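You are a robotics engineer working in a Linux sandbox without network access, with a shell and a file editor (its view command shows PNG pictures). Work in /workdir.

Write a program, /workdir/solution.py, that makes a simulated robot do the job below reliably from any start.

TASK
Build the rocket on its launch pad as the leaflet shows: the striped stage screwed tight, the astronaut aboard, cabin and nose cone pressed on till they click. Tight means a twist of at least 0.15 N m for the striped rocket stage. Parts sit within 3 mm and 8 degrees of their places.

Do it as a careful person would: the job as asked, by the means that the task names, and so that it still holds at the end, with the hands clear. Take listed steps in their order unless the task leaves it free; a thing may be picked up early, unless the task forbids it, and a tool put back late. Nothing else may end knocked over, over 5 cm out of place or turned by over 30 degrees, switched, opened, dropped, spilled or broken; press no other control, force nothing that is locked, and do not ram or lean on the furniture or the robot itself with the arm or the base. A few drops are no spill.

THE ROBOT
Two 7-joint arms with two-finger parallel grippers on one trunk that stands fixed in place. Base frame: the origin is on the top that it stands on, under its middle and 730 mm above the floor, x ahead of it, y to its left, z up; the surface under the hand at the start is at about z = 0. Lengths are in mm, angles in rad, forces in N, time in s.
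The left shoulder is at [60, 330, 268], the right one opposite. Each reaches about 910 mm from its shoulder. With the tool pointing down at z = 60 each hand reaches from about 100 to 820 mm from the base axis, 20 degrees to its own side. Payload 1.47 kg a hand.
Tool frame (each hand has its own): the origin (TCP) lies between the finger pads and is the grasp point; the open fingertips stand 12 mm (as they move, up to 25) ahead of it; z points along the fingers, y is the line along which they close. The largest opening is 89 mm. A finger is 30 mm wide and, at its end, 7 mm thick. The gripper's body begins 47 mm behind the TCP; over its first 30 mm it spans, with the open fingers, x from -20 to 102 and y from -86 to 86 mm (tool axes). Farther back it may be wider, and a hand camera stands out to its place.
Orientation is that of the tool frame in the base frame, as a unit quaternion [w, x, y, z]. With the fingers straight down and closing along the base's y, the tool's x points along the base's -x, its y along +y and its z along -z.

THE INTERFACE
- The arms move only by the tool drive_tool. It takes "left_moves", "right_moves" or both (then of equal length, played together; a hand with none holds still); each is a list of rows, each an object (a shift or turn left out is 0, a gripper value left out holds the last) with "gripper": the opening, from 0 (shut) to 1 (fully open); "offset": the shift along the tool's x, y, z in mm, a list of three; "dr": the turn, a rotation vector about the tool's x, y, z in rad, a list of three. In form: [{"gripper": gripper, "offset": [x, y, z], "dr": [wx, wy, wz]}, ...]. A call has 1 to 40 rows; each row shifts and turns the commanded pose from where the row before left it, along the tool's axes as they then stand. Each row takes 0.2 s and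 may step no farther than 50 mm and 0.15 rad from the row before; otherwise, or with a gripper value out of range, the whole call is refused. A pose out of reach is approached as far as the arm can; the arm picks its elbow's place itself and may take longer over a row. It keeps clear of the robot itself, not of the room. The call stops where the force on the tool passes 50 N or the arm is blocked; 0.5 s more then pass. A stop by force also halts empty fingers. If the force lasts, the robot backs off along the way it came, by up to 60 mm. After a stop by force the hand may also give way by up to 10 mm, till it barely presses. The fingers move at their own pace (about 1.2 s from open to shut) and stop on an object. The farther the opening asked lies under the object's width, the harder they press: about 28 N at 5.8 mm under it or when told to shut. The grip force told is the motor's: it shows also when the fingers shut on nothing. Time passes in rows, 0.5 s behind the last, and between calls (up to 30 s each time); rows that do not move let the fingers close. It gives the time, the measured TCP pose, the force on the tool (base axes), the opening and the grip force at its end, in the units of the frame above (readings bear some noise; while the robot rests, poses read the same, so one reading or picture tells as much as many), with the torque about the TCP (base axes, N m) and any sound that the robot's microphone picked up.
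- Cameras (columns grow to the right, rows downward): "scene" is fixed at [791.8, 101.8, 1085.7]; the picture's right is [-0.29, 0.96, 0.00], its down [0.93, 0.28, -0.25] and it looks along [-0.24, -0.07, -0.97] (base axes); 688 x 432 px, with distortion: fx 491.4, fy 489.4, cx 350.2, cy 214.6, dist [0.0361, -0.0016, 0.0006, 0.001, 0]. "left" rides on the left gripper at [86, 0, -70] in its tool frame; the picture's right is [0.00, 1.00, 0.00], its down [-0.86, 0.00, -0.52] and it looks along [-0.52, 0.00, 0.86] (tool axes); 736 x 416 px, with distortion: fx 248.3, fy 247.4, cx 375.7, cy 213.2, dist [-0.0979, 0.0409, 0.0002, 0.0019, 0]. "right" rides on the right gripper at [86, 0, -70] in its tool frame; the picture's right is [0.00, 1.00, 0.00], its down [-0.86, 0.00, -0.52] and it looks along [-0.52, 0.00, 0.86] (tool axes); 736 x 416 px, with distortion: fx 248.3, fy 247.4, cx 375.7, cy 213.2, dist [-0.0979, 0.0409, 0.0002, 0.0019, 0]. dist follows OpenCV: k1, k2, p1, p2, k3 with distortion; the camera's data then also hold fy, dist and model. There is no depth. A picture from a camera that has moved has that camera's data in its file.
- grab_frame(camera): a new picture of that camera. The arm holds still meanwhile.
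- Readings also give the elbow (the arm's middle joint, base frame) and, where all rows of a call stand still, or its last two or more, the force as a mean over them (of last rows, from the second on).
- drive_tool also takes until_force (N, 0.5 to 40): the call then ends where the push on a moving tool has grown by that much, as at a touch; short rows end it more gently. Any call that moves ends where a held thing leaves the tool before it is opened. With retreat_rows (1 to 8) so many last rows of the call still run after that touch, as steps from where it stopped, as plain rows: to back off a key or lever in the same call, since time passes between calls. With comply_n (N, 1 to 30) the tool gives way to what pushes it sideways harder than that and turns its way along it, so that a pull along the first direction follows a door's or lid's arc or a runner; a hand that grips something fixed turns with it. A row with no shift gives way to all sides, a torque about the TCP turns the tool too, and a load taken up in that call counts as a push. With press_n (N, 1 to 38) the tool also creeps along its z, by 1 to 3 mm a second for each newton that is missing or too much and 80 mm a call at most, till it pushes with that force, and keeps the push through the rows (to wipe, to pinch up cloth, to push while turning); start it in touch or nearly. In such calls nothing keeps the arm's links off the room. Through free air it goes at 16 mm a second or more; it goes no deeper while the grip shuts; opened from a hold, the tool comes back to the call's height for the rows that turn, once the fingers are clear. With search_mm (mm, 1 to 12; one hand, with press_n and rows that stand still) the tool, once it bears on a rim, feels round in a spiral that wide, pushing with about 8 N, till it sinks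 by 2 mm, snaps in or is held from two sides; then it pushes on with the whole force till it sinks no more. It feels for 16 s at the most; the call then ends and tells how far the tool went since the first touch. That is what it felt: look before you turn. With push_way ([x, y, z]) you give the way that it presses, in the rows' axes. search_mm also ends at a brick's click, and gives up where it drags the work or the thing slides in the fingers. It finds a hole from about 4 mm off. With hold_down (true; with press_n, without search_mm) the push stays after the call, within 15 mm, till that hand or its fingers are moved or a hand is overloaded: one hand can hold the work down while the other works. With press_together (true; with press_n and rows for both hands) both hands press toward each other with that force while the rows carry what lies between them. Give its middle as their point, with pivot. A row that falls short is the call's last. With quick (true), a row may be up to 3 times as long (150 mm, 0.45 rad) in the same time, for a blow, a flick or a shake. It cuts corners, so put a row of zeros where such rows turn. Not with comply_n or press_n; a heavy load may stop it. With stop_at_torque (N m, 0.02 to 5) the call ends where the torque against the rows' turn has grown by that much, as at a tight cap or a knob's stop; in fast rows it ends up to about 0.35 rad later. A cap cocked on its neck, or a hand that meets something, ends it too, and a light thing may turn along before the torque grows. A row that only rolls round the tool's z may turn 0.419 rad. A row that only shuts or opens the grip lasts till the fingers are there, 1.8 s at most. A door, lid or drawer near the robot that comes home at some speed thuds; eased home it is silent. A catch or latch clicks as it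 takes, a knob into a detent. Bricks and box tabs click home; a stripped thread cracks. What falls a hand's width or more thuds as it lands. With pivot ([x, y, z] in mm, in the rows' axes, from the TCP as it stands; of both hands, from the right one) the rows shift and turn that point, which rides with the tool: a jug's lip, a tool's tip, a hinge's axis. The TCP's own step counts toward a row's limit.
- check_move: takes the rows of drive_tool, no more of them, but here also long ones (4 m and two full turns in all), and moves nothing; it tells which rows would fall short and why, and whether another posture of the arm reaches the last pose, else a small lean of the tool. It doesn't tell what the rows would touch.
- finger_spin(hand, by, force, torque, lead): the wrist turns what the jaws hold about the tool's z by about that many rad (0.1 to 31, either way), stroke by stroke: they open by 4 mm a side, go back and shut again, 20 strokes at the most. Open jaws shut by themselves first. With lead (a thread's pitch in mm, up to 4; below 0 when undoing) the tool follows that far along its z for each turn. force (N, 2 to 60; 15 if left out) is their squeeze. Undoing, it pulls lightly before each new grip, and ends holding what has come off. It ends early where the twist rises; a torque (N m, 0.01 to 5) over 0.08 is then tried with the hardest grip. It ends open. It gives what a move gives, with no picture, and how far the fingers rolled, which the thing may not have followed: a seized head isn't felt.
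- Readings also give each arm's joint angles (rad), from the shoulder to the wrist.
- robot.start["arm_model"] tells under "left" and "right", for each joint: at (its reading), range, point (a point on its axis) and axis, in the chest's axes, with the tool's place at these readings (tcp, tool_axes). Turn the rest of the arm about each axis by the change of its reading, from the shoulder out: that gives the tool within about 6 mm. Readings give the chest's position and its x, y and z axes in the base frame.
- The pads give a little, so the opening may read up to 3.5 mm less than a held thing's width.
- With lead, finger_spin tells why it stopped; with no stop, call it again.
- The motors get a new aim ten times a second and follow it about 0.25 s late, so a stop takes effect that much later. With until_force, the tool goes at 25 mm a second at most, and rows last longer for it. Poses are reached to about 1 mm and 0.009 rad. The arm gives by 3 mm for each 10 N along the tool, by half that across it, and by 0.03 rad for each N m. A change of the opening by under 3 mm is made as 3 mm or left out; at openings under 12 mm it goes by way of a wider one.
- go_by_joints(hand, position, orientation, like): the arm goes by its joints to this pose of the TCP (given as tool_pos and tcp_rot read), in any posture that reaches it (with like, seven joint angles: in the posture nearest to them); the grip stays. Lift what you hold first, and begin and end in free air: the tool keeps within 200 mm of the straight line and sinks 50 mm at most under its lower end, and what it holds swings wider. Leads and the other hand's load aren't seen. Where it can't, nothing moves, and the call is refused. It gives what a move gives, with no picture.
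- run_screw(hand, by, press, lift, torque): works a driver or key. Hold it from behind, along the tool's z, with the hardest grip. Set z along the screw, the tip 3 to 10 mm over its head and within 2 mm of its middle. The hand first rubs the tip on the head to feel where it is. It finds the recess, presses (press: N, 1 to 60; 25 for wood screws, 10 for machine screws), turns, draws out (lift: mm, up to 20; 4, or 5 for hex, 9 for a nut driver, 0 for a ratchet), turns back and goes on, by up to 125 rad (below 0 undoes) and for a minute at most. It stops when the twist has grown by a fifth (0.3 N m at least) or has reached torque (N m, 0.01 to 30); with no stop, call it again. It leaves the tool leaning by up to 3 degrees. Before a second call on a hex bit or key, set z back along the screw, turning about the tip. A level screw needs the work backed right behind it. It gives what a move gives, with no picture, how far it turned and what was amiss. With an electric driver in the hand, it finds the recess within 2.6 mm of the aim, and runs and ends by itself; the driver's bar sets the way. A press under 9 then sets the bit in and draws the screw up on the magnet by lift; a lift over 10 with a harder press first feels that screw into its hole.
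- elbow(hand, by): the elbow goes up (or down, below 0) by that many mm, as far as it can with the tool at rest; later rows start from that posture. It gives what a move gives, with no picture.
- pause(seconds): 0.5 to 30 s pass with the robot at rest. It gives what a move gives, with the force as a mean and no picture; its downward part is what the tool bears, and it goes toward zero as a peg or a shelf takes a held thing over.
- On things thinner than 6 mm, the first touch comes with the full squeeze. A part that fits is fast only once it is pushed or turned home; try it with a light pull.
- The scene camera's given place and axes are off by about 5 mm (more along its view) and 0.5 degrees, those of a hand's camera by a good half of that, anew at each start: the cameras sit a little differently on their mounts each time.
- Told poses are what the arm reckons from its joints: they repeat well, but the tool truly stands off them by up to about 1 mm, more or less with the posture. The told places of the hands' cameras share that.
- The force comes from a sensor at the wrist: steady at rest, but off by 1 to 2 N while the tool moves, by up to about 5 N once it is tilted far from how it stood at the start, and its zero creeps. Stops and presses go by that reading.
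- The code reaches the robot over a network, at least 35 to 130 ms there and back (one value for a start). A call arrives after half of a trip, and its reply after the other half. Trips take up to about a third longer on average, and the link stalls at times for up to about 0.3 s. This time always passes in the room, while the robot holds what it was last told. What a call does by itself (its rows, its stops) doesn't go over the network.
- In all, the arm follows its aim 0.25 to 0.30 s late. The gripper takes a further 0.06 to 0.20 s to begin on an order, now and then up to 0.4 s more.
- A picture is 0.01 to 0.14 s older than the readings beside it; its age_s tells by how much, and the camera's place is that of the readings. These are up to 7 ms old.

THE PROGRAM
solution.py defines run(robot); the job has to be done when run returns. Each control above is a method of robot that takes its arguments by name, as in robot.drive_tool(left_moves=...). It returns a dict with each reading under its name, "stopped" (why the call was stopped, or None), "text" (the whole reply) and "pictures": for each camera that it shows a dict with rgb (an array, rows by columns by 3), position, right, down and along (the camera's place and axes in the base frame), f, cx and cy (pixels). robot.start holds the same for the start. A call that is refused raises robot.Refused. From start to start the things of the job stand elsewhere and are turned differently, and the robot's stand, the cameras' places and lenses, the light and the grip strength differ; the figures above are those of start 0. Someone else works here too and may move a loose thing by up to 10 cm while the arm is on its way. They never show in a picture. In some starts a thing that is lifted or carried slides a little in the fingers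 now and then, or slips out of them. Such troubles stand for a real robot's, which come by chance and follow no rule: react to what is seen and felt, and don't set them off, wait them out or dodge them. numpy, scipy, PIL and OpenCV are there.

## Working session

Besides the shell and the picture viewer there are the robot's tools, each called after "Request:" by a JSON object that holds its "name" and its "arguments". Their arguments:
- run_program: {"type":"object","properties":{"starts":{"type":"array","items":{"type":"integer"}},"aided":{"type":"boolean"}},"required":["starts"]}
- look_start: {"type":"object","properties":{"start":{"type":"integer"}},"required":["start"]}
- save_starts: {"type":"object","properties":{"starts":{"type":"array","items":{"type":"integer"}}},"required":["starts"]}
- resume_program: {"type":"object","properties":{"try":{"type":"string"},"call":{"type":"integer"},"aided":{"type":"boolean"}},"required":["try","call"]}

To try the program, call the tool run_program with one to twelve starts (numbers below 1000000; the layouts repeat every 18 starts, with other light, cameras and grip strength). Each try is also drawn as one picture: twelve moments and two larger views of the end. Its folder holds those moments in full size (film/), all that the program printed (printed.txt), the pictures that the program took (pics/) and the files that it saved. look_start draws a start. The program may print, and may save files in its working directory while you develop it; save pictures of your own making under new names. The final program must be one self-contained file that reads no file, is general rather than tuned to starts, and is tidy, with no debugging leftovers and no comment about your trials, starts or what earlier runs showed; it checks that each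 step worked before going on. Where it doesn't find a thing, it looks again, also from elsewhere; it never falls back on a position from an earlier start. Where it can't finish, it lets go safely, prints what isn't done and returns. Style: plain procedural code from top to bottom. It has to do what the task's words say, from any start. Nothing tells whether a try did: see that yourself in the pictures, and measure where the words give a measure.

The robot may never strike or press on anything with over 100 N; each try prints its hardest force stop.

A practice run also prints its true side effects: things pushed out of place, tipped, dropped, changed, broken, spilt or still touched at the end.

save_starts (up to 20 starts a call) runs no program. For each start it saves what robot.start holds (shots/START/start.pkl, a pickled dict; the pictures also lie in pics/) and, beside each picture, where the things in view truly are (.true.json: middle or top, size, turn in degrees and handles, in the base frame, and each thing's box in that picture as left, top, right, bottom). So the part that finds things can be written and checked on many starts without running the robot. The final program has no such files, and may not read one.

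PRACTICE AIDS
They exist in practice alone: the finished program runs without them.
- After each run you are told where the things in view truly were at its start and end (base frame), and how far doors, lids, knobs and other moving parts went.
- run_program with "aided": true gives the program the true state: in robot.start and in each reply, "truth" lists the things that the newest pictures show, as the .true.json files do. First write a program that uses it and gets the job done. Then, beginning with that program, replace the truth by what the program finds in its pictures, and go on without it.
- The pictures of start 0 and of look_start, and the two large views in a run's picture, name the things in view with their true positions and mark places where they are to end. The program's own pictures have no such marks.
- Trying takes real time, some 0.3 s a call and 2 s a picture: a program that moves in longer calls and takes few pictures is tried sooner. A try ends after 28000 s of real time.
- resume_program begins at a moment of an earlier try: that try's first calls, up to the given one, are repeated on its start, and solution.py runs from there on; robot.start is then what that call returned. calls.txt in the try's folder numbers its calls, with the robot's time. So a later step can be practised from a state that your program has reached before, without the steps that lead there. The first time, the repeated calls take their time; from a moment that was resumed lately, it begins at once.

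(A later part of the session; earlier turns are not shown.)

```bash
cd /workdir && cat src/e_arms.py src/f_look.py
```

```text
# ---------------------------------------------------------------------------------------- arms

JOINT_STIFFNESS = np.array([1.5, 1.5, 1.0, 1.0, 1.0, 0.8, 0.8]) * 1e6
TOOL_GIVE = np.array([0.12, 0.12, 0.25])


class Trouble(Exception):
    """A step that did not work."""


def arm_chain(hand, joints):
    """Tool poses, and a point on each joint's axis with that axis, for rows of joint angles."""
    model = STATE["arms"][hand]
    rotation, origin = np.tile(np.eye(3), (len(joints), 1, 1)), np.tile(STATE["chest"], (len(joints), 1))
    points, axes = [], []
    for point, axis, angle in zip(np.array(model["point"]), unit(model["axis"]), (joints - model["at"]).T):
        points.append(rotation @ point + origin)
        axes.append(rotation @ axis)
        cross = np.cross(np.eye(3), axis)
        rotation = rotation @ (np.eye(3) + np.sin(angle)[:, None, None] * cross + (1 - np.cos(angle))[:, None, None] * (cross @ cross))
        origin = points[-1] - rotation @ point
    tools = np.tile(np.eye(4), (len(joints), 1, 1))
    tools[:, :3, :3], tools[:, :3, 3] = rotation @ np.array(model["tool_axes"]).T, rotation @ model["tcp"] + origin
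    return tools, np.stack(points, 1), np.stack(axes, 1)


def solve_joints(hand, goals, joints, rounds=30):
    """Joint angles for tool poses, from first guesses whose third joint stays. Also gives how
    awkward each posture is: infinite if it misses its goal or lies at a limit or a singularity."""
    joints, free = joints.copy(), [0, 1, 3, 4, 5, 6]
    for _ in range(rounds):
        tools, points, axes = arm_chain(hand, joints)
        miss = np.hstack([(goals - tools)[:, :3, 3] / 300, turn_vector(goals[:, :3, :3] @ tools[:, :3, :3].transpose(0, 2, 1))])
        slopes = np.concatenate([np.cross(axes, tools[:, None, :3, 3] - points) / 300, axes], 2)[:, free]
        step = np.linalg.solve(slopes @ slopes.transpose(0, 2, 1) + 2e-3 * np.eye(6), slopes @ miss[..., None])[..., 0]
        joints[:, free] += step * np.minimum(1, 0.5 / (np.abs(step).max(1, keepdims=True) + 1e-9))
    joints[:, ::2] = wrap(joints[:, ::2])
    low, high = np.array(STATE["arms"][hand]["range"]).T
    room = np.minimum(joints - low, high - joints).min(1)
    agility = np.linalg.svd(slopes, compute_uv=False)[:, -1]
    cost = (0.6 * np.abs(joints[:, 2]) + 0.25 * np.abs(joints[:, 4]) + 0.1 * joints[:, 6] ** 2 + 4 * np.maximum(0.6 - room, 0)
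            + 12 * np.maximum(0.25 - agility, 0) + np.maximum(450 - points[:, 3, 2], 0) / 150)
    return joints, np.where((np.abs(miss).max(1) < 2e-3) & (room > 0.1) & (agility > 0.08) & (joints[:, 3] > 0.5), cost, np.inf)


def joint_angles(hand):
    return np.array(STATE["now"][hand + "_joint angles"], float)


def finger_gap(hand):
    return STATE["now"][hand + "_finger_gap"]


def arm_balls(hand, joints, gap, load=None):
    """Centres and radii of balls that cover the arm, its hand and a load, for rows of joint angles."""
    tools, points, _ = arm_chain(hand, joints)
    balls = hand_balls(gap)
    if load:
        spots = carry(load[1], load[0]["spots"])
        balls = np.vstack([balls, np.c_[spots, np.ones(len(spots))][::len(spots) // 40 + 1]])
    centres, radii = [balls[:, :3] @ tools[:, :3, :3].transpose(0, 2, 1) + tools[:, None, :3, 3]], [balls[:, 3]]
    for first, last, radius, shares in ((1, 2, 80, (0.4, 0.7, 1)), (3, 4, 78, (0, 0.25, 0.5, 0.75)), (4, 6, 62, (0, 0.5)), (6, 6, 52, (0,))):
        centres.append(points[:, None, first] + np.array(shares)[:, None] * (points[:, None, last] - points[:, None, first]))
        radii.append(np.full(len(shares), radius))
    return np.concatenate(centres, 1), np.concatenate(radii)


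def clearances(hand, joints, gap=None, load=None, spare=()):
    """For rows of joint angles, the distances from the arm to the table, to the other arm and to
    each thing that is not spared."""
    centres, radii = arm_balls(hand, joints, finger_gap(hand) if gap is None else gap, load)
    other = HANDS[hand == "left"]
    theirs, sizes = arm_balls(other, joint_angles(other)[None], finger_gap(other))
    apart = [(np.linalg.norm(centres - centre, axis=-1) - radii - size - 15).min(1)
             for centre, size in zip(theirs[0, sizes > 10], sizes[sizes > 10])]
    result = [(centres[..., 2] - radii * np.where(radii > 50, 1.4, 1)).min(1), np.min(apart, 0)]
    for name, thing in STATE["things"].items():
        if name not in spare and name not in STATE["held"].values():
            local = carry(inverse(thing["pose"]), centres)
            near = np.linalg.norm(local - thing["shape"]["middle"], axis=-1) < thing["shape"]["radius"] + radii + 60
            distance = np.full(near.shape, 200.0)
            distance[near] = -depth(thing["shape"], local[near])
            result.append((distance - radii).min(1))
    return np.array(result).T


def clearance(hand, joints, gap=None, load=None, spare=()):
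    return clearances(hand, joints, gap, load, spare).min()


def postures(hand, goals, gap=None, load=None, spare=(), least=10):
    """The best posture for each tool pose and its cost, which grows as the clearance shrinks."""
    goals = np.array(goals)
    model = STATE["arms"][hand]
    wrists = goals[:, :3, 3] - 220 * goals[:, :3, 2] - STATE["chest"] - model["point"][0]
    bearing = np.arctan2(wrists[:, 1], wrists[:, 0]) * model["axis"][0][2]
    best, costs = np.zeros((len(goals), 7)), np.full(len(goals), np.inf)
    for elbow, roll, bend in ((0, 0, 1.2), (0, 0, -0.8), (0, 1.4, 1.1), (0, -1.4, 1.1), (0.7, 0.5, 1.2), (-0.7, -0.5, 1.2),
                              (0.7, -1, 1), (-0.7, 1, 1)):
        open_ = np.flatnonzero(costs > 1.0)
        if len(open_) == 0:
            break
        seeds = np.tile([0, 0.3, elbow, 1.9, roll, bend, 0.0], (len(open_), 1))
        seeds[:, 0] = bearing[open_] - elbow
        twist = arm_chain(hand, seeds)[0][:, :3, :3].transpose(0, 2, 1) @ goals[open_, :3, :3]
        seeds[:, 6] = np.arctan2(twist[:, 1, 0] - twist[:, 0, 1], twist[:, 0, 0] + twist[:, 1, 1]) * np.sign(np.dot(model["axis"][6], model["tool_axes"][2]))
        joints, cost = solve_joints(hand, goals[open_], seeds)
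        good = cost < costs[open_]
        if good.any():
            room = clearances(hand, joints[good], gap, load, spare)
            cost[good] += np.where(room < least, np.inf, (np.maximum(least + 12 - room, 0) / 8) ** 2).sum(1)
        better = cost < costs[open_]
        best[open_[better]], costs[open_[better]] = joints[better], cost[better]
    return best, costs


def between(start, end, shares):
    """Poses on the straight way from one pose to another."""
    twist = turn_vector(end[:3, :3] @ start[:3, :3].T)
    return np.array([frame(start[:3, 3] + s * (end - start)[:3, 3], turn(s * twist) @ start[:3, :3]) for s in shares])


def straight_way(hand, joints, end):
    """The postures along a straight move of the tool, or None if the arm can't follow it."""
    start = arm_chain(hand, joints[None])[0][0]
    count = int(np.linalg.norm((end - start)[:3, 3]) / 12) + 2
    way, cost = solve_joints(hand, between(start, end, np.linspace(0, 1, count + 1)[1:]), np.tile(joints, (count, 1)), 12)
    return way if np.isfinite(cost).all() and np.abs(np.diff(np.vstack([joints, way]), axis=0)).max() < 0.35 else None


def act(control, **arguments):
    STATE["now"] = getattr(STATE["robot"], control)(**arguments)
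    STATE["clicks"] += "snap" in STATE["now"]["text"]
    return STATE["now"]


def told_pose(hand):
    w, x, y, z = STATE["now"][hand + "_tcp_rot"]
    return frame(STATE["now"][hand + "_tool_pos"], Rotation.from_quat([x, y, z, w]).as_matrix())


def drive(hand, goal, pace=40.0, twist=0.12, **options):
    """Moves the tool straight to a pose, by pace mm and twist rad a row at most. Gives the reply."""
    start = STATE["aim"][hand]
    count = int(max(np.linalg.norm((goal - start)[:3, 3]) / pace, np.linalg.norm(turn_vector(goal[:3, :3].T @ start[:3, :3])) / twist)) + 1
    way = between(start, goal, np.linspace(0, 1, count + 1))
    steps = [inverse(a) @ b for a, b in zip(way, way[1:])]
    rows = [{"offset": step[:3, 3].tolist(), "dr": turn_vector(step[:3, :3]).tolist()} for step in steps]
    for first in range(0, count, 40):
        reply = act("drive_tool", **{hand + "_moves": rows[first:first + 40]}, **options)
        if reply["stopped"]:
            break
    told = told_pose(hand)
    line = unit((goal - start)[:3, 3])
    if reply["stopped"] and "on the row's line" in reply["stopped"]:
        share = line @ (told - start)[:3, 3] / (np.linalg.norm((goal - start)[:3, 3]) + 1e-9)
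        STATE["aim"][hand] = between(start, goal, [share])[0]
    elif reply["stopped"] or "press_n" in options:
        STATE["aim"][hand] = told
    else:
        STATE["aim"][hand] = goal
    return reply


def felt(hand):
    """The force and the torque on the tool, beyond what it bore when it last hung free."""
    return np.r_[STATE["now"][hand + "_wrist_force"], STATE["now"][hand + "_wrist_torque"]] - STATE["tare"][hand]


def tare(hand):
    STATE["tare"][hand] = STATE["tare"][hand] + felt(hand)


def bear_down(hand, force, rounds=3):
    """Shifts the commanded pose till the tool pushes straight down with a force. The arm's joints
    give under it, which would otherwise push the work sideways."""
    for _ in range(rounds):
        excess = felt(hand)[:3] - force * Z
        if np.linalg.norm(excess) < 1.5:
            break
        (tool,), (points,), (axes,) = arm_chain(hand, joint_angles(hand)[None])
        levers = np.cross(axes, tool[:3, 3] - points)
        give = levers.T @ (levers / JOINT_STIFFNESS[:, None]) + tool[:3, :3] * TOOL_GIVE @ tool[:3, :3].T
        drive(hand, shift(*give @ excess) @ STATE["aim"][hand], 2)


def set_gap(hand, gap):
    """Opens or shuts the fingers. Gives the opening that they come to."""
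    act("drive_tool", **{hand + "_moves": [{"gripper": float(np.clip(gap / FULL_GAP, 0, 1))}]})
    return finger_gap(hand)


def load_of(hand):
    name = STATE["held"][hand]
    return name and (STATE["things"][name]["shape"], STATE["things"][name]["in hand"])


def plan_travel(hand, goal, target):
    """The lowest free way to a pose and posture: straight up, over by the joints, straight down.
    Gives the poses and postures between the legs."""
    start, joints, load = STATE["aim"][hand], joint_angles(hand), load_of(hand)
    ends = [clearance(hand, q[None], load=load) for q in (joints, target)]
    for margin in (22, 8):
        for height in (0, *range(int(min(start[2, 3], goal[2, 3])) + 25, 480, 25)):
            over = [shift(z=max(height - pose[2, 3], 0)) @ pose for pose in (start, goal)]
            legs = [straight_way(hand, q, top) if top[2, 3] > pose[2, 3] else q[None]
                    for q, pose, top in zip((joints, target), (start, goal), over)]
            if any(leg is None or clearance(hand, leg, load=load) < min(end, margin) - 2 for leg, end in zip(legs, ends)):
                continue
            across = np.linspace(legs[0][-1], legs[1][-1], int(np.abs(legs[0][-1] - legs[1][-1]).max() / 0.04) + 3)
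            if clearance(hand, across, load=load) >= margin:
                return over, legs[1][-1]
    return None


def swing_over(hand, pose, posture):
    """Goes by the joints to a pose and posture, in shorter hops if the whole way is refused."""
    for hops in (1, 3, 8):
        way = np.linspace(joint_angles(hand), posture, hops + 1)[1:]
        try:
            for joints, stop in zip(way, [*arm_chain(hand, way)[0][:-1], pose]):
                x, y, z, w = Rotation.from_matrix(stop[:3, :3]).as_quat().tolist()
                reply = act("go_by_joints", hand=hand, position=stop[:3, 3].tolist(), orientation=[w, x, y, z], like=joints.tolist())
                STATE["aim"][hand] = told_pose(hand) if reply["stopped"] else stop
                if reply["stopped"]:
                    break
            return reply
        except STATE["robot"].Refused:
            continue
    raise Trouble(f"the {hand} arm found no way to {pose[:3, 3].round()}")


def travel(hand, goal, target=None):
    """Takes the hand to a pose through free air."""
    if target is None:
        (target,), (cost,) = postures(hand, [goal], load=load_of(hand), least=2)
        if not np.isfinite(cost):
            raise Trouble(f"the {hand} hand can't reach {goal[:3, 3].round()}")
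    plan = plan_travel(hand, goal, target)
    if plan is None:
        raise Trouble(f"the {hand} hand has no free way to {goal[:3, 3].round()}")
    (first, second), posture = plan
    if first[2, 3] > STATE["aim"][hand][2, 3]:
        drive(hand, first)
    reply = swing_over(hand, second, posture)
    if not reply["stopped"] and second[2, 3] > goal[2, 3]:
        reply = drive(hand, goal)
    if reply["stopped"] or np.linalg.norm((told_pose(hand) - goal)[:3, 3]) > 4:
        raise Trouble(f"the {hand} hand did not get there: {reply['stopped']}")


def pointing_down(position, yaw, pitch=0.0):
    """A tool pose whose camera looks along the heading yaw; pitch raises the camera's side."""
    return shift(*position) @ spin(yaw) @ spin(np.pi + pitch, Y)


def looking_at(point, distance, yaw, pitch=0.0):
    """The tool pose from which the hand's camera has a point in the middle of its picture."""
    return pointing_down(point, yaw, pitch) @ shift(*-carry(CAMERA_MOUNT, distance * Z))


def snap(camera):
    picture = STATE["robot"].grab_frame(camera=camera)["pictures"][camera]
    return make_view(picture, camera, finger_gap(camera) if camera in HANDS else None)


def begin(robot):
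    STATE.update(robot=robot, now=robot.start, arms=robot.start["arm_model"], chest=np.array(robot.start["chest position"], float))
    for hand in HANDS:
        STATE["aim"][hand] = told_pose(hand)



# ------------------------------------------------------------------------------------- looking

def pose_of(name):
    return STATE["things"][name]["pose"]


def middle_of(name):
    return carry(pose_of(name), STATE["things"][name]["shape"]["middle"])


def solids(but=(), near=None, within=400):
    """The things that may hide something, as hidden() takes them."""
    return [(thing["shape"], thing["pose"], 0.5) for name, thing in STATE["things"].items()
            if name not in but and (near is None or np.linalg.norm(middle_of(name) - near) < within + thing["shape"]["radius"])]


def calibrate(names, views, reaches):
    """Finds how the cameras sit on their mounts, along with the places of flat-standing things in their views."""
    cameras = sorted({view["camera"] for view in views})
    slack = np.concatenate([[20, 20, 0.7, 0.002, 0.002, 0.5]] * len(names) + [[4, 4, 4, 0.008, 0.008, 0.008]] * len(cameras) + [[0.3] * 3] * len(views))
    gone = np.zeros(len(slack))
    for reach in reaches:
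        rows, values = [np.diag(1 / slack)], [-gone / slack]
        for (k, view), (n, name) in itertools.product(enumerate(views), enumerate(names)):
            eye, origin = camera_pose(view), pose_of(name)[:3, 3]
            mount, own = 6 * (len(names) + cameras.index(view["camera"])), 6 * (len(names) + len(cameras)) + 3 * k
            points, tangents = seen_outline(view, SHAPES[name], pose_of(name), solids([name], origin, 250))
            block, value = edge_rows(view, points + gone[own:own + 3], tangents, reach, origin)
            along, about = block[:, :3], block[:, 3:] + np.cross(origin - eye[:3, 3], block[:, :3])
            row = np.zeros((len(block), len(slack)))
            row[:, 6 * n:6 * n + 6], row[:, own:own + 3] = block, along
            row[:, mount:mount + 6] = -np.hstack([along @ eye[:3, :3], about @ eye[:3, :3]])
            rows.append(row)
            values.append(value)
        step = np.linalg.lstsq(np.vstack(rows), np.concatenate(values), rcond=None)[0]
        gone += step
        steps = step[:6 * (len(names) + len(cameras))].reshape(-1, 6)
        for name, own in zip(names, steps):
            STATE["things"][name]["pose"] = moved(pose_of(name), own, pose_of(name)[:3, 3])
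        for camera, own in zip(cameras, steps[len(names):]):
            STATE["mount error"][camera] = STATE["mount error"][camera] @ frame(own[:3], turn(own[3:]))


def visit(hand, choices, least=15):
    """Goes to the easiest of some tool poses. Gives its index, or None if none can be reached."""
    targets, costs = postures(hand, choices, load=load_of(hand), least=least)
    costs += 0.15 * np.abs(targets - joint_angles(hand)).max(1)
    for k in np.argsort(costs)[:5]:
        if np.isfinite(costs[k]) and plan_travel(hand, choices[k], targets[k]):
            travel(hand, choices[k], targets[k])
            return k
    return None


def park(hand):
    """Takes a hand out of the other's way."""
    side = 1 if hand == "left" else -1
    if side * STATE["aim"][hand][1, 3] < 400 or STATE["aim"][hand][2, 3] < 280:
        visit(hand, [pointing_down((x, side * y, z), np.pi + side * 0.3) for x in (340, 400) for y in (430, 480) for z in (320, 380)])


def study_pad(hand):
    """Looks at the pad from all round."""
    middle = pose_of("pad")[:3, 3] + 40 * Z
    facing = heading(STATE["chest"] + STATE["arms"][hand]["point"][0] - middle)
    views = []
    for turned, distance, pitch in ((-2.0, 260, 0.1), (-1.0, 200, 0.35), (0, 215, -0.15), (1.0, 260, 0.45), (2.0, 215, 0.0)):
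        if visit(hand, [looking_at(middle, distance + more, facing + turned * less, pitch) for more in (0, 40) for less in (1, 0.85)]) is not None:
            views.append(snap(hand))
    calibrate(["pad"], views, (8, 5, 3, 2, 2, 1.5, 1.5))
    return views
```

```bash
cd /workdir && cat src/g_find.py tmp/t15.py tmp/all15.sh
```

```text
# ------------------------------------------------------------------------------------- finding

# The ranges of each paint's warmth (red over blue), tint (green over both) and lightness, as
# logarithms of their ratios to the table's, and of the share of print around it.
PAINTS = {
    "red": dict(warmth=(0.4, 9), tint=(-9, -0.12)),
    "orange": dict(warmth=(0.55, 9), tint=(-0.14, 0.2)),
    "wood": dict(warmth=(0.25, 0.7), tint=(0.0, 0.2)),
    "yellow": dict(warmth=(0.015, 0.9), lightness=(-0.1, 9)),
    "blue": dict(warmth=(-9, -0.4)),
    "glass": dict(warmth=(-9, -0.21)),
    "slate": dict(warmth=(-0.28, -0.115), lightness=(-9, 0.1)),
    "grey": dict(warmth=(-0.14, -0.035), lightness=(-0.1, 0.35)),
    "steel": dict(warmth=(-0.2, -0.035)),
    "white": dict(warmth=(-0.2, 0.1), lightness=(0.17, 9)),
    "black": dict(lightness=(-9, -0.6)),
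    "paper": dict(warmth=(-0.07, 0.12), print=(0.5, 9)),
}

# For each kind of thing: the leans of its axis in which it can rest, the turn about that axis that
# leaves it as it was (0 for any), and the paint that it is first noticed by.
LOOKS = {
    "leaflet": ((0,), 2 * np.pi, "paper"),
    "fin board": ((0,), 2 * np.pi, "slate"),
    "hull board": ((0,), np.pi, "slate"),
    "pad": ((0,), np.pi / 2, "grey"),
    "nozzle": ((0, 1.97, np.pi), 0, "black"),
    "tail": ((0, 1.57, np.pi), np.pi / 2, "white"),
    "fin": ((0, 1.57, -1.57), 2 * np.pi, "red"),
    "ring": ((0, 1.57), 0, "blue"),
    "stage": ((0, 1.57, np.pi), 0, "white"),
    "cabin": ((0, 1.57, np.pi), 0, "blue"),
    "astronaut": ((0, 1.57), 0, "orange"),
    "nose": ((0, 1.85), 0, "red"),
}
FURNITURE = ("leaflet", "fin board", "hull board", "pad")


def cover(view, mask, points):
    """Blacks out in a mask what the hull of some points covers."""
    points = points[carry(inverse(camera_pose(view)), points)[:, 2] > 12]
    if len(points) > 2:
        cv2.fillConvexPoly(mask, cv2.convexHull(np.clip(project(view, points), -3000, 3000).astype(np.int32)), 0)


def mask_robot(view):
    """Notes which pixels show no arm at all, and which at least not the arm of the other hand."""
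    directions = unit([d for d in itertools.product((-1, 0, 1), repeat=3) if any(d)])
    mask = np.ones(view["rgb"].shape[:2], np.float32)
    for hand in sorted(HANDS, key=lambda hand: hand == view["camera"]):
        view["unobstructed"] = mask.copy() if hand == view["camera"] else mask
        (centres,), radii = arm_balls(hand, joint_angles(hand)[None], finger_gap(hand))
        for centre, radius in zip(centres, radii):
            if np.linalg.norm(centre - view["told"][:3, 3]) > radius + 25:
                cover(view, mask, centre + (radius + 2) * directions)
    view["free"] = mask


def gauge_table(views):
    """Notes the table's colour as each camera shows it."""
    grid = np.array(list(itertools.product(range(200, 660, 12), range(-600, 600, 12), [0.0])))
    for camera in {view["camera"] for view in views}:
        colours = []
        for view in (view for view in views if view["camera"] == camera):
            pixels = project(view, grid)
            colours.append(np.log(sample(view["rgb"], pixels)[:, 0] + 4)[in_picture(view, pixels) & (sample(view["free"], pixels)[:, 0] == 1)])
        colours = np.vstack(colours)
        warmth = colours[:, 0] - colours[:, 2]
        usual = max(warmth[::20], key=lambda value: (np.abs(warmth - value) < 0.02).sum())
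        STATE["table"][camera] = np.median(colours[np.abs(warmth - usual) < 0.03], 0)


def in_range(values, low, high, blur):
    return (np.tanh((values - low) / (blur + 0.15 * abs(low))) - np.tanh((values - high) / (blur + 0.15 * abs(high)))) / 2


def paint_map(view, paint):
    """How well each pixel fits a paint, from 0 to 1."""
    if "colours" not in view:
        logs = (np.log(view["rgb"] + 4) - STATE["table"][view["camera"]]).astype(np.float32)
        warmth, bright = logs[..., 0] - logs[..., 2], logs.max(2)
        slate = in_range(warmth, *PAINTS["slate"]["warmth"], 0.012)
        ground = (slate + in_range(warmth, -0.035, 0.035, 0.012)) * view["free"] * (bright > -0.9) + 1e-4
        total, weight = (cv2.blur(cv2.blur(image.astype(np.float32), (91, 91)), (91, 91)) for image in (ground * (bright + 0.25 * slate), ground))
        ink = (cv2.morphologyEx(bright, cv2.MORPH_BLACKHAT, np.ones((5, 5))) > 0.08) & (bright > -0.7)
        view["colours"] = dict(warmth=warmth, tint=logs[..., 1] - logs[..., ::2].mean(2),
                               print=cv2.blur(cv2.morphologyEx(ink.astype(np.float32), cv2.MORPH_CLOSE, np.ones((37, 37))), (7, 7)),
                               lightness=bright - total / weight + np.clip(view["rgb"].min(2) - 215, 0, 30) / 200)
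    if paint not in view:
        view[paint] = np.prod([in_range(view["colours"][key], *limits, 0.04 if key == "lightness" else 0.012)
                               for key, limits in PAINTS[paint].items()], 0).astype(np.float32)
    return view[paint]


def unexplained(view, names):
    """A mask of the pixels that neither the robot nor a known thing takes, save for the named ones and the flat ones."""
    mask = view["free"].copy()
    for name, thing in STATE["things"].items():
        if name not in names and name not in FURNITURE[1:]:
            for piece in thing["shape"]["pieces"]:
                cover(view, mask, carry(thing["pose"], piece["corners"]))
    mask[[0, -1]] = mask[:, [0, -1]] = 0
    return mask


def view_weight(view, points):
    return (view["focal"][0] / np.maximum(np.linalg.norm(points - view["told"][:3, 3], axis=-1), 200)) ** 2


def paint_scores(shape, poses, views, maps):
    """How much of the right paint the shape would cover in each pose, less the wrong paint."""
    some = slice(240)
    points = shape["spots"][some] @ poses[:, :3, :3].transpose(0, 2, 1) + poses[:, None, :3, 3]
    normals = shape["normals"][some] @ poses[:, :3, :3].transpose(0, 2, 1)
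    total = np.zeros(len(poses))
    for view, images in zip(views, maps):
        pixels = project(view, points)
        areas = np.maximum((normals * unit(view["told"][:3, 3] - points)).sum(2), 0) * view_weight(view, poses[:1, :3, 3])
        for paint, image in images.items():
            own = shape["paints"][some] == paint
            if own.any():
                total += (sample(image, pixels[:, own]) * areas[:, own]).sum(1)
    return total


def likely_places(kind, views, maps, middle, within):
    """The places where a patch of the shape's main paint and size is seen."""
    shape, paint = SHAPES[kind], LOOKS[kind][2]
    pitch = shape["radius"] / 8
    steps = np.arange(-within - 3 * shape["radius"], within + 3 * shape["radius"], pitch)
    grid = np.stack(np.meshgrid(middle[0] + steps, middle[1] + steps, 6 + 0.8 * shape["spots"][shape["paints"] == paint, 2].mean()), -1)[:, :, 0]
    heat, weight = 0, 0.1
    for view, images in zip(views, maps):
        values, share = sample(images[paint], project(view, grid)), view_weight(view, grid)
        heat, weight = heat + share * np.maximum(values, 0), weight + share * np.abs(values)
    heat = cv2.GaussianBlur(heat / weight, (0, 0), 2.5)
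    heat -= np.max([cv2.morphologyEx(heat, cv2.MORPH_OPEN, line.astype(np.uint8)) for line in (np.ones((1, 29)), np.ones((29, 1)), np.eye(21), np.eye(21)[::-1])], 0)
    peaks = (heat == cv2.dilate(heat, np.ones((9, 9)))) & (heat > 0.03) & (np.linalg.norm((grid - middle)[..., :2], axis=2) < within)
    return grid[peaks][np.argsort(-heat[peaks])[:6]]


def nudged(shape, poses, steps, highest):
    """The poses moved by steps (shift and turn), with the shape's lowest point between the table and a height."""
    result = poses.copy()
    result[:, :3, :3] = Rotation.from_rotvec(steps[:, 3:]).as_matrix() @ poses[:, :3, :3]
    result[:, :3, 3] += steps[:, :3] + (poses - result)[:, :3, :3] @ shape["middle"]
    lowest = (result[:, 2, :3] @ shape["corners"].T).min(1) + result[:, 2, 3]
    result[:, 2, 3] += np.clip(lowest, 0, highest) - lowest
    return result


def rough_poses(kind, place, views, maps):
    """Nudges every resting pose of a thing at a place toward more of the right paint. Gives scores
    and poses, the best first."""
    shape, (leans, period, _), loose = SHAPES[kind], LOOKS[kind], kind not in FURNITURE
    poses = np.array([shift(*place) @ spin(angle) @ spin(lean, X) @ shift(*-shape["middle"]) for lean in leans
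                      for angle in np.arange(0, 2 * np.pi if abs(np.sin(lean)) > 0.1 else max(period, 0.1), np.pi / 6)])
    poses = nudged(shape, poses, np.zeros((len(poses), 6)), 6 * loose)
    ways = np.diag([0.2 * shape["radius"], 0.2 * shape["radius"], 4, 0.13, 0.13, 0.2])[[0, 1, 5, 2, 3, 4][:6 if loose else 3]]
    for scale, count in ((1, 36), (1, 12), (0.7, 8), (0.5, 6), (0.35, 6), (0.25, 5), (0.15, 5), (0.08, 5)):
        steps = np.vstack([np.zeros(6), scale * ways, -scale * ways])
        scores = paint_scores(shape, nudged(shape, np.repeat(poses, len(steps), 0), np.tile(steps, (len(poses), 1)), 12 * loose), views, maps)
        here, ahead, back = np.split(scores.reshape(len(poses), -1), [1, 1 + len(ways)], 1)
        shares = np.clip((ahead - back) / np.maximum(4 * here - 2 * (ahead + back), 1e-3), -1, 1)
        poses, scores = nudged(shape, poses, scale * shares @ ways, 12 * loose), scores.reshape(len(poses), -1).max(1)
        axes, kept = poses[:, :3, 2] + poses[:, :3, 0] * (period > 2), []
        for k in np.argsort(-scores):
            if all(angle_between(axes[k], axes[other]) > 0.25 for other in kept):
                kept.append(k)
        poses, scores = poses[kept[:count]], scores[kept[:count]]
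    return list(zip(scores, poses))


def judge(shape, pose, views, others=()):
    """The evidence for a shape in a pose: all that its edges gather, and the share of its edges and
    paint that the pictures bear out."""
    edges, paints, areas = [], [], []
    for view in views:
        _, distance, clearness = match_edges(view, *seen_outline(view, shape, pose, others), 2)
        edges += list(clearness * np.exp(-(distance / 1.2) ** 2))
        eye, points = camera_pose(view)[:3, 3], carry(pose, shape["spots"])
        facing, pixels = (shape["normals"] @ pose[:3, :3].T * unit(eye - points)).sum(1), project(view, points)
        seen = (facing > 0.2) & in_picture(view, pixels)
        seen[seen] = ~hidden(points[seen], eye, view["blockers"] + [(shape, pose, 0.6), *others])
        for paint in set(shape["paints"][seen]):
            own = seen & (shape["paints"] == paint)
            paints += list(sample(paint_map(view, paint), pixels[own])[:, 0])
            areas += list(facing[own] * view_weight(view, points[own]))
    painted = np.dot(paints, areas) / (np.sum(areas) + 1)
    return (np.sum(edges) - 0.2 * len(edges)) * painted, np.sum(edges) / (len(edges) + 10) * painted


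def sightings(kind, views, masks, middle, within, others):
    """The best pose of a kind of thing at each place where it may be, with the share of it that is borne out."""
    shape = SHAPES[kind]
    maps = [{paint: (2 * paint_map(view, paint) - 1) * mask for paint in set(shape["paints"])} for view, mask in zip(views, masks)]
    rough = sorted((rough_poses(kind, place, views, maps) for place in likely_places(kind, views, maps, middle, within)), key=lambda poses: -poses[0][0])
    slack = (20, 20, 0.3, 0.002, 0.002, 0.3) if kind in FURNITURE else (10, 10, 10, 0.3, 0.3, 0.5)
    result = []
    for poses in rough[:4]:
        place = carry(poses[0][1], shape["middle"])
        nearby = [solid for solid in others if np.linalg.norm(carry(solid[1], solid[0]["middle"]) - place) < solid[0]["radius"] + shape["radius"] + 100]
        best = sorted(views, key=lambda view: -view_weight(view, place) * sample(view["free"], project(view, carry(poses[0][1], shape["spots"]))).mean()
                      * in_picture(view, project(view, place)))[:3 + 2 * (kind in FURNITURE)]
        fits = [fit(shape, start @ spin(angle), best, (12, 8, 5, 3, 2)[2 * (kind not in FURNITURE):], slack, others=nearby)
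                for score, start in poses if score > max(0.6 * poses[0][0], 0.15 * rough[0][0][0], 0)
                for angle in np.arange(3 if LOOKS[kind][1] == np.pi / 2 else 1) * np.pi / 6]
        if fits:
            result.append((*max(((*judge(shape, pose, best, nearby), pose) for pose in fits), key=lambda entry: entry[0])[1:], poses[0][0]))
    return result


def search(names, views, middle, within):
    """Looks for things within a distance of a place. Gives for those found how much is borne out, and the pose."""
    masks, others = [unexplained(view, names) for view in views], solids(names)
    places, found = [], {}
    for row, name in enumerate(names):
        for share, pose, sc in sightings(kind_of(name), views, masks, middle, within, others):
            if DEBUG: print('      ', name, round(share, 2), round(sc, 1), carry(pose, SHAPES[kind_of(name)]["middle"]), round(np.degrees(np.arccos(pose[2, 2]))))
            place = carry(pose, SHAPES[kind_of(name)]["middle"])
            column = next((k for k, other in enumerate(places) if np.linalg.norm(other - place) < 0.7 * SHAPES[kind_of(name)]["radius"]), len(places))
            places += [place] * (column == len(places))
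            found[row, column] = max((share, pose), found.get((row, column), (0, None)), key=lambda entry: entry[0])
    gains = [[np.log1p(found.get((row, column), (0,))[0] / 0.05) for column in range(len(places))] for row in range(len(names))]
    return {names[row]: found[row, column] for row, column in zip(*linear_sum_assignment(gains, maximize=True)) if (row, column) in found}
DEBUG = False
src=open('/workdir/tmp/t11.py').read();exec(src[:src.index("if __name__")])
import os
DEBUG=bool(os.environ.get('D'))
def add(name,pose): STATE['things'][name]=dict(kind=kind_of(name),shape=SHAPES[kind_of(name)],pose=pose)
for s in map(int,sys.argv[1:]):
    STATE['things'].clear();sh=load(f'01[67]_start{s}');T=truths(s);gauge_table(sh);line=[];t0=time.time();add('stand',np.eye(4))
    for names in (('leaflet',),('fin board','hull board'),('pad',),None,('nozzle',),('stage','tail'),('cabin','ring'),('nose',),('astronaut',)):
        if names is None:
            calibrate(FURNITURE[1:],sh,(8,5,3,2,1.5))
            if DEBUG: print({k:np.r_[v[:3,3],turn_vector(v[:3,:3])*1000] for k,v in STATE['mount error'].items()})
            for k,n in enumerate(FINS): add(n,pose_of('fin board')@shift(-84.6,-65+50*k,13))
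            continue
        found=search(names,sh,np.array([420.,0,0]),680)
        for name in names:
            tr=[t for t in T if t[0]==name][0]
            if DEBUG: print('   true',name,tr[2]['centre'],tr[2]['tilt'])
            if name not in found: line.append(f'{name}: NONE!!');continue
            q,p=found[name];add(name,p);S=SHAPES[name]
            d=np.linalg.norm((carry(p,S['middle'])-tr[2]['centre'])[:2])
            tilt=np.degrees(np.arccos(p[2,2]))-tr[2]['tilt']
            yaw=np.degrees(wrap(heading(p[:3,0])-np.radians(tr[2]['yaw']),LOOKS[name][1] or 1e-9)) if name in FURNITURE else tilt
            line.append(f"{name[:4]} {q:.2f} {d:.0f}/{yaw:.0f}"+('!!' if d>12 else '?' if abs(yaw)>20 else ''))
    print(s,' | '.join(line),f'{time.time()-t0:.0f}s',flush=True)
cd /workdir; export OMP_NUM_THREADS=1
python3 tmp/t15.py 18 19 20 21 22 23 24 25 26 > tmp/o1.txt 2>&1 & python3 tmp/t15.py 27 28 29 30 31 32 33 34 35 > tmp/o2.txt 2>&1; wait; cat tmp/o1.txt tmp/o2.txt
```

```bash
cd /workdir && cat src/h_grasp.py src/j_build.py src/z_dev.py
```

```text
# ------------------------------------------------------------------------------------ handling

# For each kind of part: the point that the pads take it by, its width there, how far the
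# fingertips go past that point, and the tool's leans from the part's axis when it is put on.
GRIPS = {
    "nozzle": ((0, 0, 4), 41.5, 2, (0,)),
    "tail": ((0, 0, 30), 48, 11, (0,)),
    "fin": ((29, 0, 39), 4, 11, (0,)),
    "ring": ((0, 0, 5), 52, 3, (0,)),
    "stage": ((0, 0, 36), 48, 12, (0,)),
    "cabin": ((0, 0, 24), 48, 11, (0,)),
    "astronaut": ((0, 0, 37), 16, 6, (0,)),
    "nose": ((0, 0, 13), 55, 12, (0, 0.7, 0.9, 1.1, 1.3, 1.45)),
}


def grasp_pose(kind, azimuth, lean):
    """A tool pose in the part's frame. A lean above 0 puts the camera nearer to the part's top."""
    point, width, bite, _ = GRIPS[kind]
    return pointing_down(point, azimuth, lean) @ shift(z=bite - finger_reach(width))


def turns_of(kind):
    """The turns about its axis that leave a kind of part as it was."""
    return {"fin": [0.0], "tail": np.arange(4) * np.pi / 2}.get(kind, np.arange(16) * np.pi / 8)


def refit(name, views, slack=(20, 20, 20, 0.5, 0.5, 0.5), axes=np.eye(3), reaches=(5, 3, 2, 1.5)):
    thing = STATE["things"][name]
    thing["pose"] = fit(thing["shape"], thing["pose"], views, reaches, slack, axes, solids([name], middle_of(name), 150))


def inspect(hand, name):
    """Two close views of a thing, from two sides."""
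    middle, views = middle_of(name), []
    facing = heading(STATE["chest"] + STATE["arms"][hand]["point"][0] - middle)
    for side in (1, -1):
        if visit(hand, [looking_at(middle, distance, facing + side * turned, pitch)
                        for distance in (175, 230) for turned in (0.8, 1.4) for pitch in (-0.1, 0.3)]) is not None:
            views.append(snap(hand))
    refit(name, views, reaches=(10, 6, 4, 2.5, 1.5, 1.5))
    return views


def plan_grasp(hand, name, seat):
    """The easiest grasp that also lets the hand put the part on its seat: cost, grasp and posture."""
    thing = STATE["things"][name]
    kind, pose = thing["kind"], thing["pose"]
    _, width, _, leans = GRIPS[kind]
    upright = pose[:3, :3].T @ Z
    azimuths = (0, np.pi) if kind == "fin" else heading(upright) + np.arange(24) * np.pi / 12
    grasps = [grasp_pose(kind, azimuth, lean) for azimuth in azimuths for lean in leans]
    grasps = [grasp for grasp in grasps if (pose @ grasp)[2, 2] < -0.4]
    if not grasps:
        return np.inf, None, None
    sweep = shift(z=finger_reach(width) - finger_reach(width + 16))
    joints, costs = postures(hand, [pose @ grasp @ sweep for grasp in grasps], width + 16, spare=[name], least=0.3)
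    costs += [6 * abs((pose @ grasp)[2, 1]) + 3 * (1 + (pose @ grasp)[2, 2]) for grasp in grasps]
    if kind == "fin":
        costs += [0, 2.5]
    best = np.inf, None, None
    for k in np.argsort(costs)[:8]:
        if costs[k] < best[0]:
            way = straight_way(hand, joints[k], pose @ grasps[k] @ shift(z=-45))
            if way is not None and clearance(hand, way, width + 16, spare=[name]) > 0.3:
                goals = [shift(z=25 * (kind == "nozzle")) @ seat @ spin(angle) @ grasps[k] for angle in turns_of(kind)]
                total = costs[k] + postures(hand, goals, width, spare=[name], least=0.3)[1].min()
                best = min(best, (total, grasps[k], way[-1]), key=lambda plan: plan[0])
    return best


def look_in_hand(hand):
    """Measures how the part sits in the fingers. Gives the view."""
    view, name = snap(hand), STATE["held"][hand]
    thing, tool = STATE["things"][name], view["tool"]
    expected = thing["pose"] = tool @ thing["in hand"]
    roll = {"fin": 0.004}.get(thing["kind"], 0.1)
    refit(name, [view], (8, 0.5, 8, 0.02, 0.3, roll), tool[:3, :3], (8, 5, 3, 2, 1.5))
    show('in hand, free', inverse(tool) @ thing["pose"] @ inverse(thing["in hand"]))
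    corners = thing["shape"]["corners"]
    slid = np.abs(project(view, carry(thing["pose"], corners)) - project(view, carry(expected, corners))).max()
    print('   slid px', round(slid, 1))
    if slid < 4:
        thing["pose"] = expected
        refit(name, [view], (0.3, 0.2, 0.08, 0.004, 0.003, roll), tool[:3, :3], (2.5, 1.5))
        show('in hand, tight', inverse(tool) @ thing["pose"] @ inverse(thing["in hand"]))
    thing["in hand"] = inverse(tool) @ thing["pose"]
    return view


def fetch(name, seat):
    """Picks a part up. Gives the hand that holds it."""
    thing = STATE["things"][name]
    width = GRIPS[thing["kind"]][1]
    costs = {}
    for hand in HANDS:
        other = HANDS[hand == "left"]
        costs[hand] = np.linalg.norm(middle_of(name) - STATE["arms"][hand]["point"][0])
    hand = min(costs, key=costs.get)
    park(HANDS[hand == "left"])
    set_gap(hand, FULL_GAP)
    views = inspect(hand, name)
    show('seen ' + name, thing["pose"])
    cost, grasp, posture = plan_grasp(hand, name, seat)
    if grasp is None:
        raise Trouble(f"no grasp for the {name}")
    print('   grasp cost', cost)
    set_gap(hand, width + 16)
    travel(hand, thing["pose"] @ grasp @ shift(z=-45), posture)
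    before = thing["pose"]
    refit(name, views + [snap(hand)] * 2, reaches=(3, 2, 1.5))
    show('close', thing["pose"], before)
    drive(hand, thing["pose"] @ grasp @ shift(z=-25))
    drive(hand, thing["pose"] @ grasp, 5, until_force=8)
    gap = set_gap(hand, 0)
    print('   gripped', name, gap, STATE["now"][hand + "_wrist_force"], STATE["now"][hand + "_gripper_force"])
    STATE["held"][hand], thing["in hand"] = name, inverse(grasp)
    drive(hand, shift(z=35) @ STATE["aim"][hand], 12)
    look_in_hand(hand)
    return hand


# ------------------------------------------------------------------------------------ building

# For each part: the part that guides it, its seat in that part's frame, and how far over the seat it enters.
SEATS = {
    "nozzle": ("pad", shift(z=12), 92),
    "tail": ("pad", shift(z=36), 68),
    "fin": ("tail", shift(13.45, 0, -17), 39),
    "ring": ("pad", shift(z=80), 24),
    "stage": ("pad", shift(z=90), 14),
    "cabin": ("stage", shift(z=50), 7),
    "astronaut": ("cabin", shift(z=12), 28),
    "nose": ("cabin", shift(z=32.7), 26),
}


def seat_of(kind, angle=0.0):
    base, seat, _ = SEATS[kind]
    return pose_of(base) @ spin(angle) @ seat


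def bring(hand, name, slot):
    """Carries the held part over its seat and measures both there. Gives the tool's pose at the seat."""
    thing = STATE["things"][name]
    base, _, entry = SEATS[thing["kind"]]
    angles = turns_of(thing["kind"]) + np.array(slot)
    hovers = [shift(z=entry + 14) @ seat_of(thing["kind"], angle) @ inverse(thing["in hand"]) for angle in angles]
    k = visit(hand, hovers, 3)
    if k is None:
        raise Trouble(f"can't bring the {name} to the rocket")
    view = look_in_hand(hand)
    before = pose_of(base)
    refit(base, [view], (3, 3, 0.15, 0.001, 0.001, 0.01), reaches=(3, 2, 1.5))
    show('base ' + base, inverse(frame(before[:3, 3])) @ pose_of(base) @ inverse(frame(axes=before[:3, :3])))
    return seat_of(thing["kind"], angles[k]) @ inverse(thing["in hand"])


def let_go(hand, pose=None):
    name = STATE["held"][hand]
    thing = STATE["things"][name]
    thing["pose"] = told_pose(hand) @ thing["in hand"] if pose is None else pose
    set_gap(hand, GRIPS[thing["kind"]][1] + 14)
    STATE["held"][hand] = None
    drive(hand, STATE["aim"][hand] @ shift(z=-45), 15)

# ---- development wrapper (not part of the final program)
import pickle, time as _time, traceback
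np.set_printoptions(precision=2, suppress=True, linewidth=200)
_SHOTS = []
_snap = snap
def snap(camera, tag=''):
    r = STATE["robot"].grab_frame(camera=camera); pic = r["pictures"][camera]
    import sys
    _SHOTS.append(dict(pic, tag=tag or sys._getframe(1).f_code.co_name, hand=camera, gap={h: finger_gap(h) for h in HANDS}, truth=r.get('truth'),
                       things={n: t['pose'].copy() for n, t in STATE['things'].items()}, held=dict(STATE['held']), time=STATE['now']['time_s'],
                       cal={k: v.copy() for k, v in STATE['mount error'].items()}, aim={h: told_pose(h) for h in HANDS}, joints={h: joint_angles(h) for h in HANDS}, arms=STATE['arms'], chest=STATE['chest']))
    if r.get('truth'): STATE['truth'] = r['truth']
    return make_view(pic, camera, finger_gap(camera) if camera in HANDS else None)
_act = act
def act(control, **a):
    r = _act(control, **a)
    h = a.get('hand') or ('left' if 'left_moves' in a else 'right')
    extra = [l for l in r['text'].split('\n') if not l.startswith(('time_s', 'left_', 'right_', 'chest', 'left joints', 'right joints', 'hardest', 'stops so'))]
    if extra or VERBOSE:
        print('   .', r['time_s'], control, h, {k: v for k, v in a.items() if 'moves' not in k and k not in ('hand', 'position', 'orientation', 'like')} or '', r[h + '_tool_pos'], 'F', r[h + '_wrist_force'], 'gap', r[h + '_finger_gap'], ' | '.join(extra)[:330])
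    return r
VERBOSE = False
def truth_things(names=None):
    fins = 0
    for t in STATE['robot'].start['truth']:
        n = t['name']; kind = [k for k, w in dict(pad='pad', nozzle='nozzle', tail='tail', ring='locking', fin='rocket fin', astronaut='astro', stage='stage', cabin='cabin', nose='nose', leaflet='leaflet').items() if w in n] or [n]
        kind = kind[0]
        if kind not in SHAPES or (names and kind not in names): continue
        s = SHAPES[kind]; name = kind
        if kind == 'fin': fins += 1; name = f'fin {fins}'
        pose = shift(*t['centre']) @ spin(np.radians(t['yaw'])) @ shift(*-s['middle'])
        STATE['things'][name] = dict(kind=kind, shape=s, pose=pose, tilt=t['tilt'])
def checkpoint(tag):
    import os
    os.makedirs('/workdir/ckpt', exist_ok=True)
    act('pause', seconds=0.5)
    keep = {k: v for k, v in STATE.items() if k not in ('robot', 'now', 'truth')}
    keep['things'] = {n: {k: v for k, v in t.items() if k not in ('shape', 'views')} for n, t in STATE['things'].items()}
    keep['odd'] = {n: t['shape'] for n, t in STATE['things'].items() if t['kind'] not in SHAPES}
    keep['tag'] = tag
    pickle.dump(keep, open('/workdir/ckpt/%s.pkl' % _key(STATE['now']), 'wb'))
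    print('== checkpoint', tag, 'time', STATE['now']['time_s'], 'call', _CALLS[0])
    STATE['calls'] = _CALLS[0]
def _key(r):
    return '%.1f_%.0f_%.0f' % (r['time_s'], r['left_elbow'][0] // 1e9 + r['left_tool_pos'][0], r['right_tool_pos'][0])
def resumed(robot):
    if robot.start['time_s'] < 1: return None
    import glob
    files = glob.glob('/workdir/ckpt/%.1f_*.pkl' % robot.start['time_s'])
    off = lambda f: abs(float(f[:-4].split('_')[1]) - robot.start['left_tool_pos'][0]) + abs(float(f[:-4].split('_')[2]) - robot.start['right_tool_pos'][0])
    keep = pickle.load(open(min(files, key=off), 'rb'))
    STATE.update(keep, robot=robot, now=robot.start)
    for n, t in STATE['things'].items(): t['shape'] = SHAPES.get(t['kind']) or keep['odd'][n]
    return keep['tag']
_CALLS = [0]
class _Counting:
    def __init__(self, robot): self.robot, self.start = robot, robot.start
    def __getattr__(self, name):
        f = getattr(self.robot, name)
        if name == 'Refused': return f
        def call(**a):
            _CALLS[0] += 1
            return f(**a)
        return call
def show(tag, pose, ref=None):
    p = pose if ref is None else inverse(ref) @ pose
    print('  ', tag, p[:3, 3], 'rot deg', np.degrees(turn_vector(p[:3, :3])))
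_run = run
def run(robot):
    t0 = _time.time(); c0 = _time.process_time()
    try: _run(_Counting(robot))
    finally:
        pickle.dump(_SHOTS, open('shots.pkl', 'wb'))
        print('real', round(_time.time() - t0), 'cpu', round(_time.process_time() - c0), 'pictures', len(_SHOTS))
```

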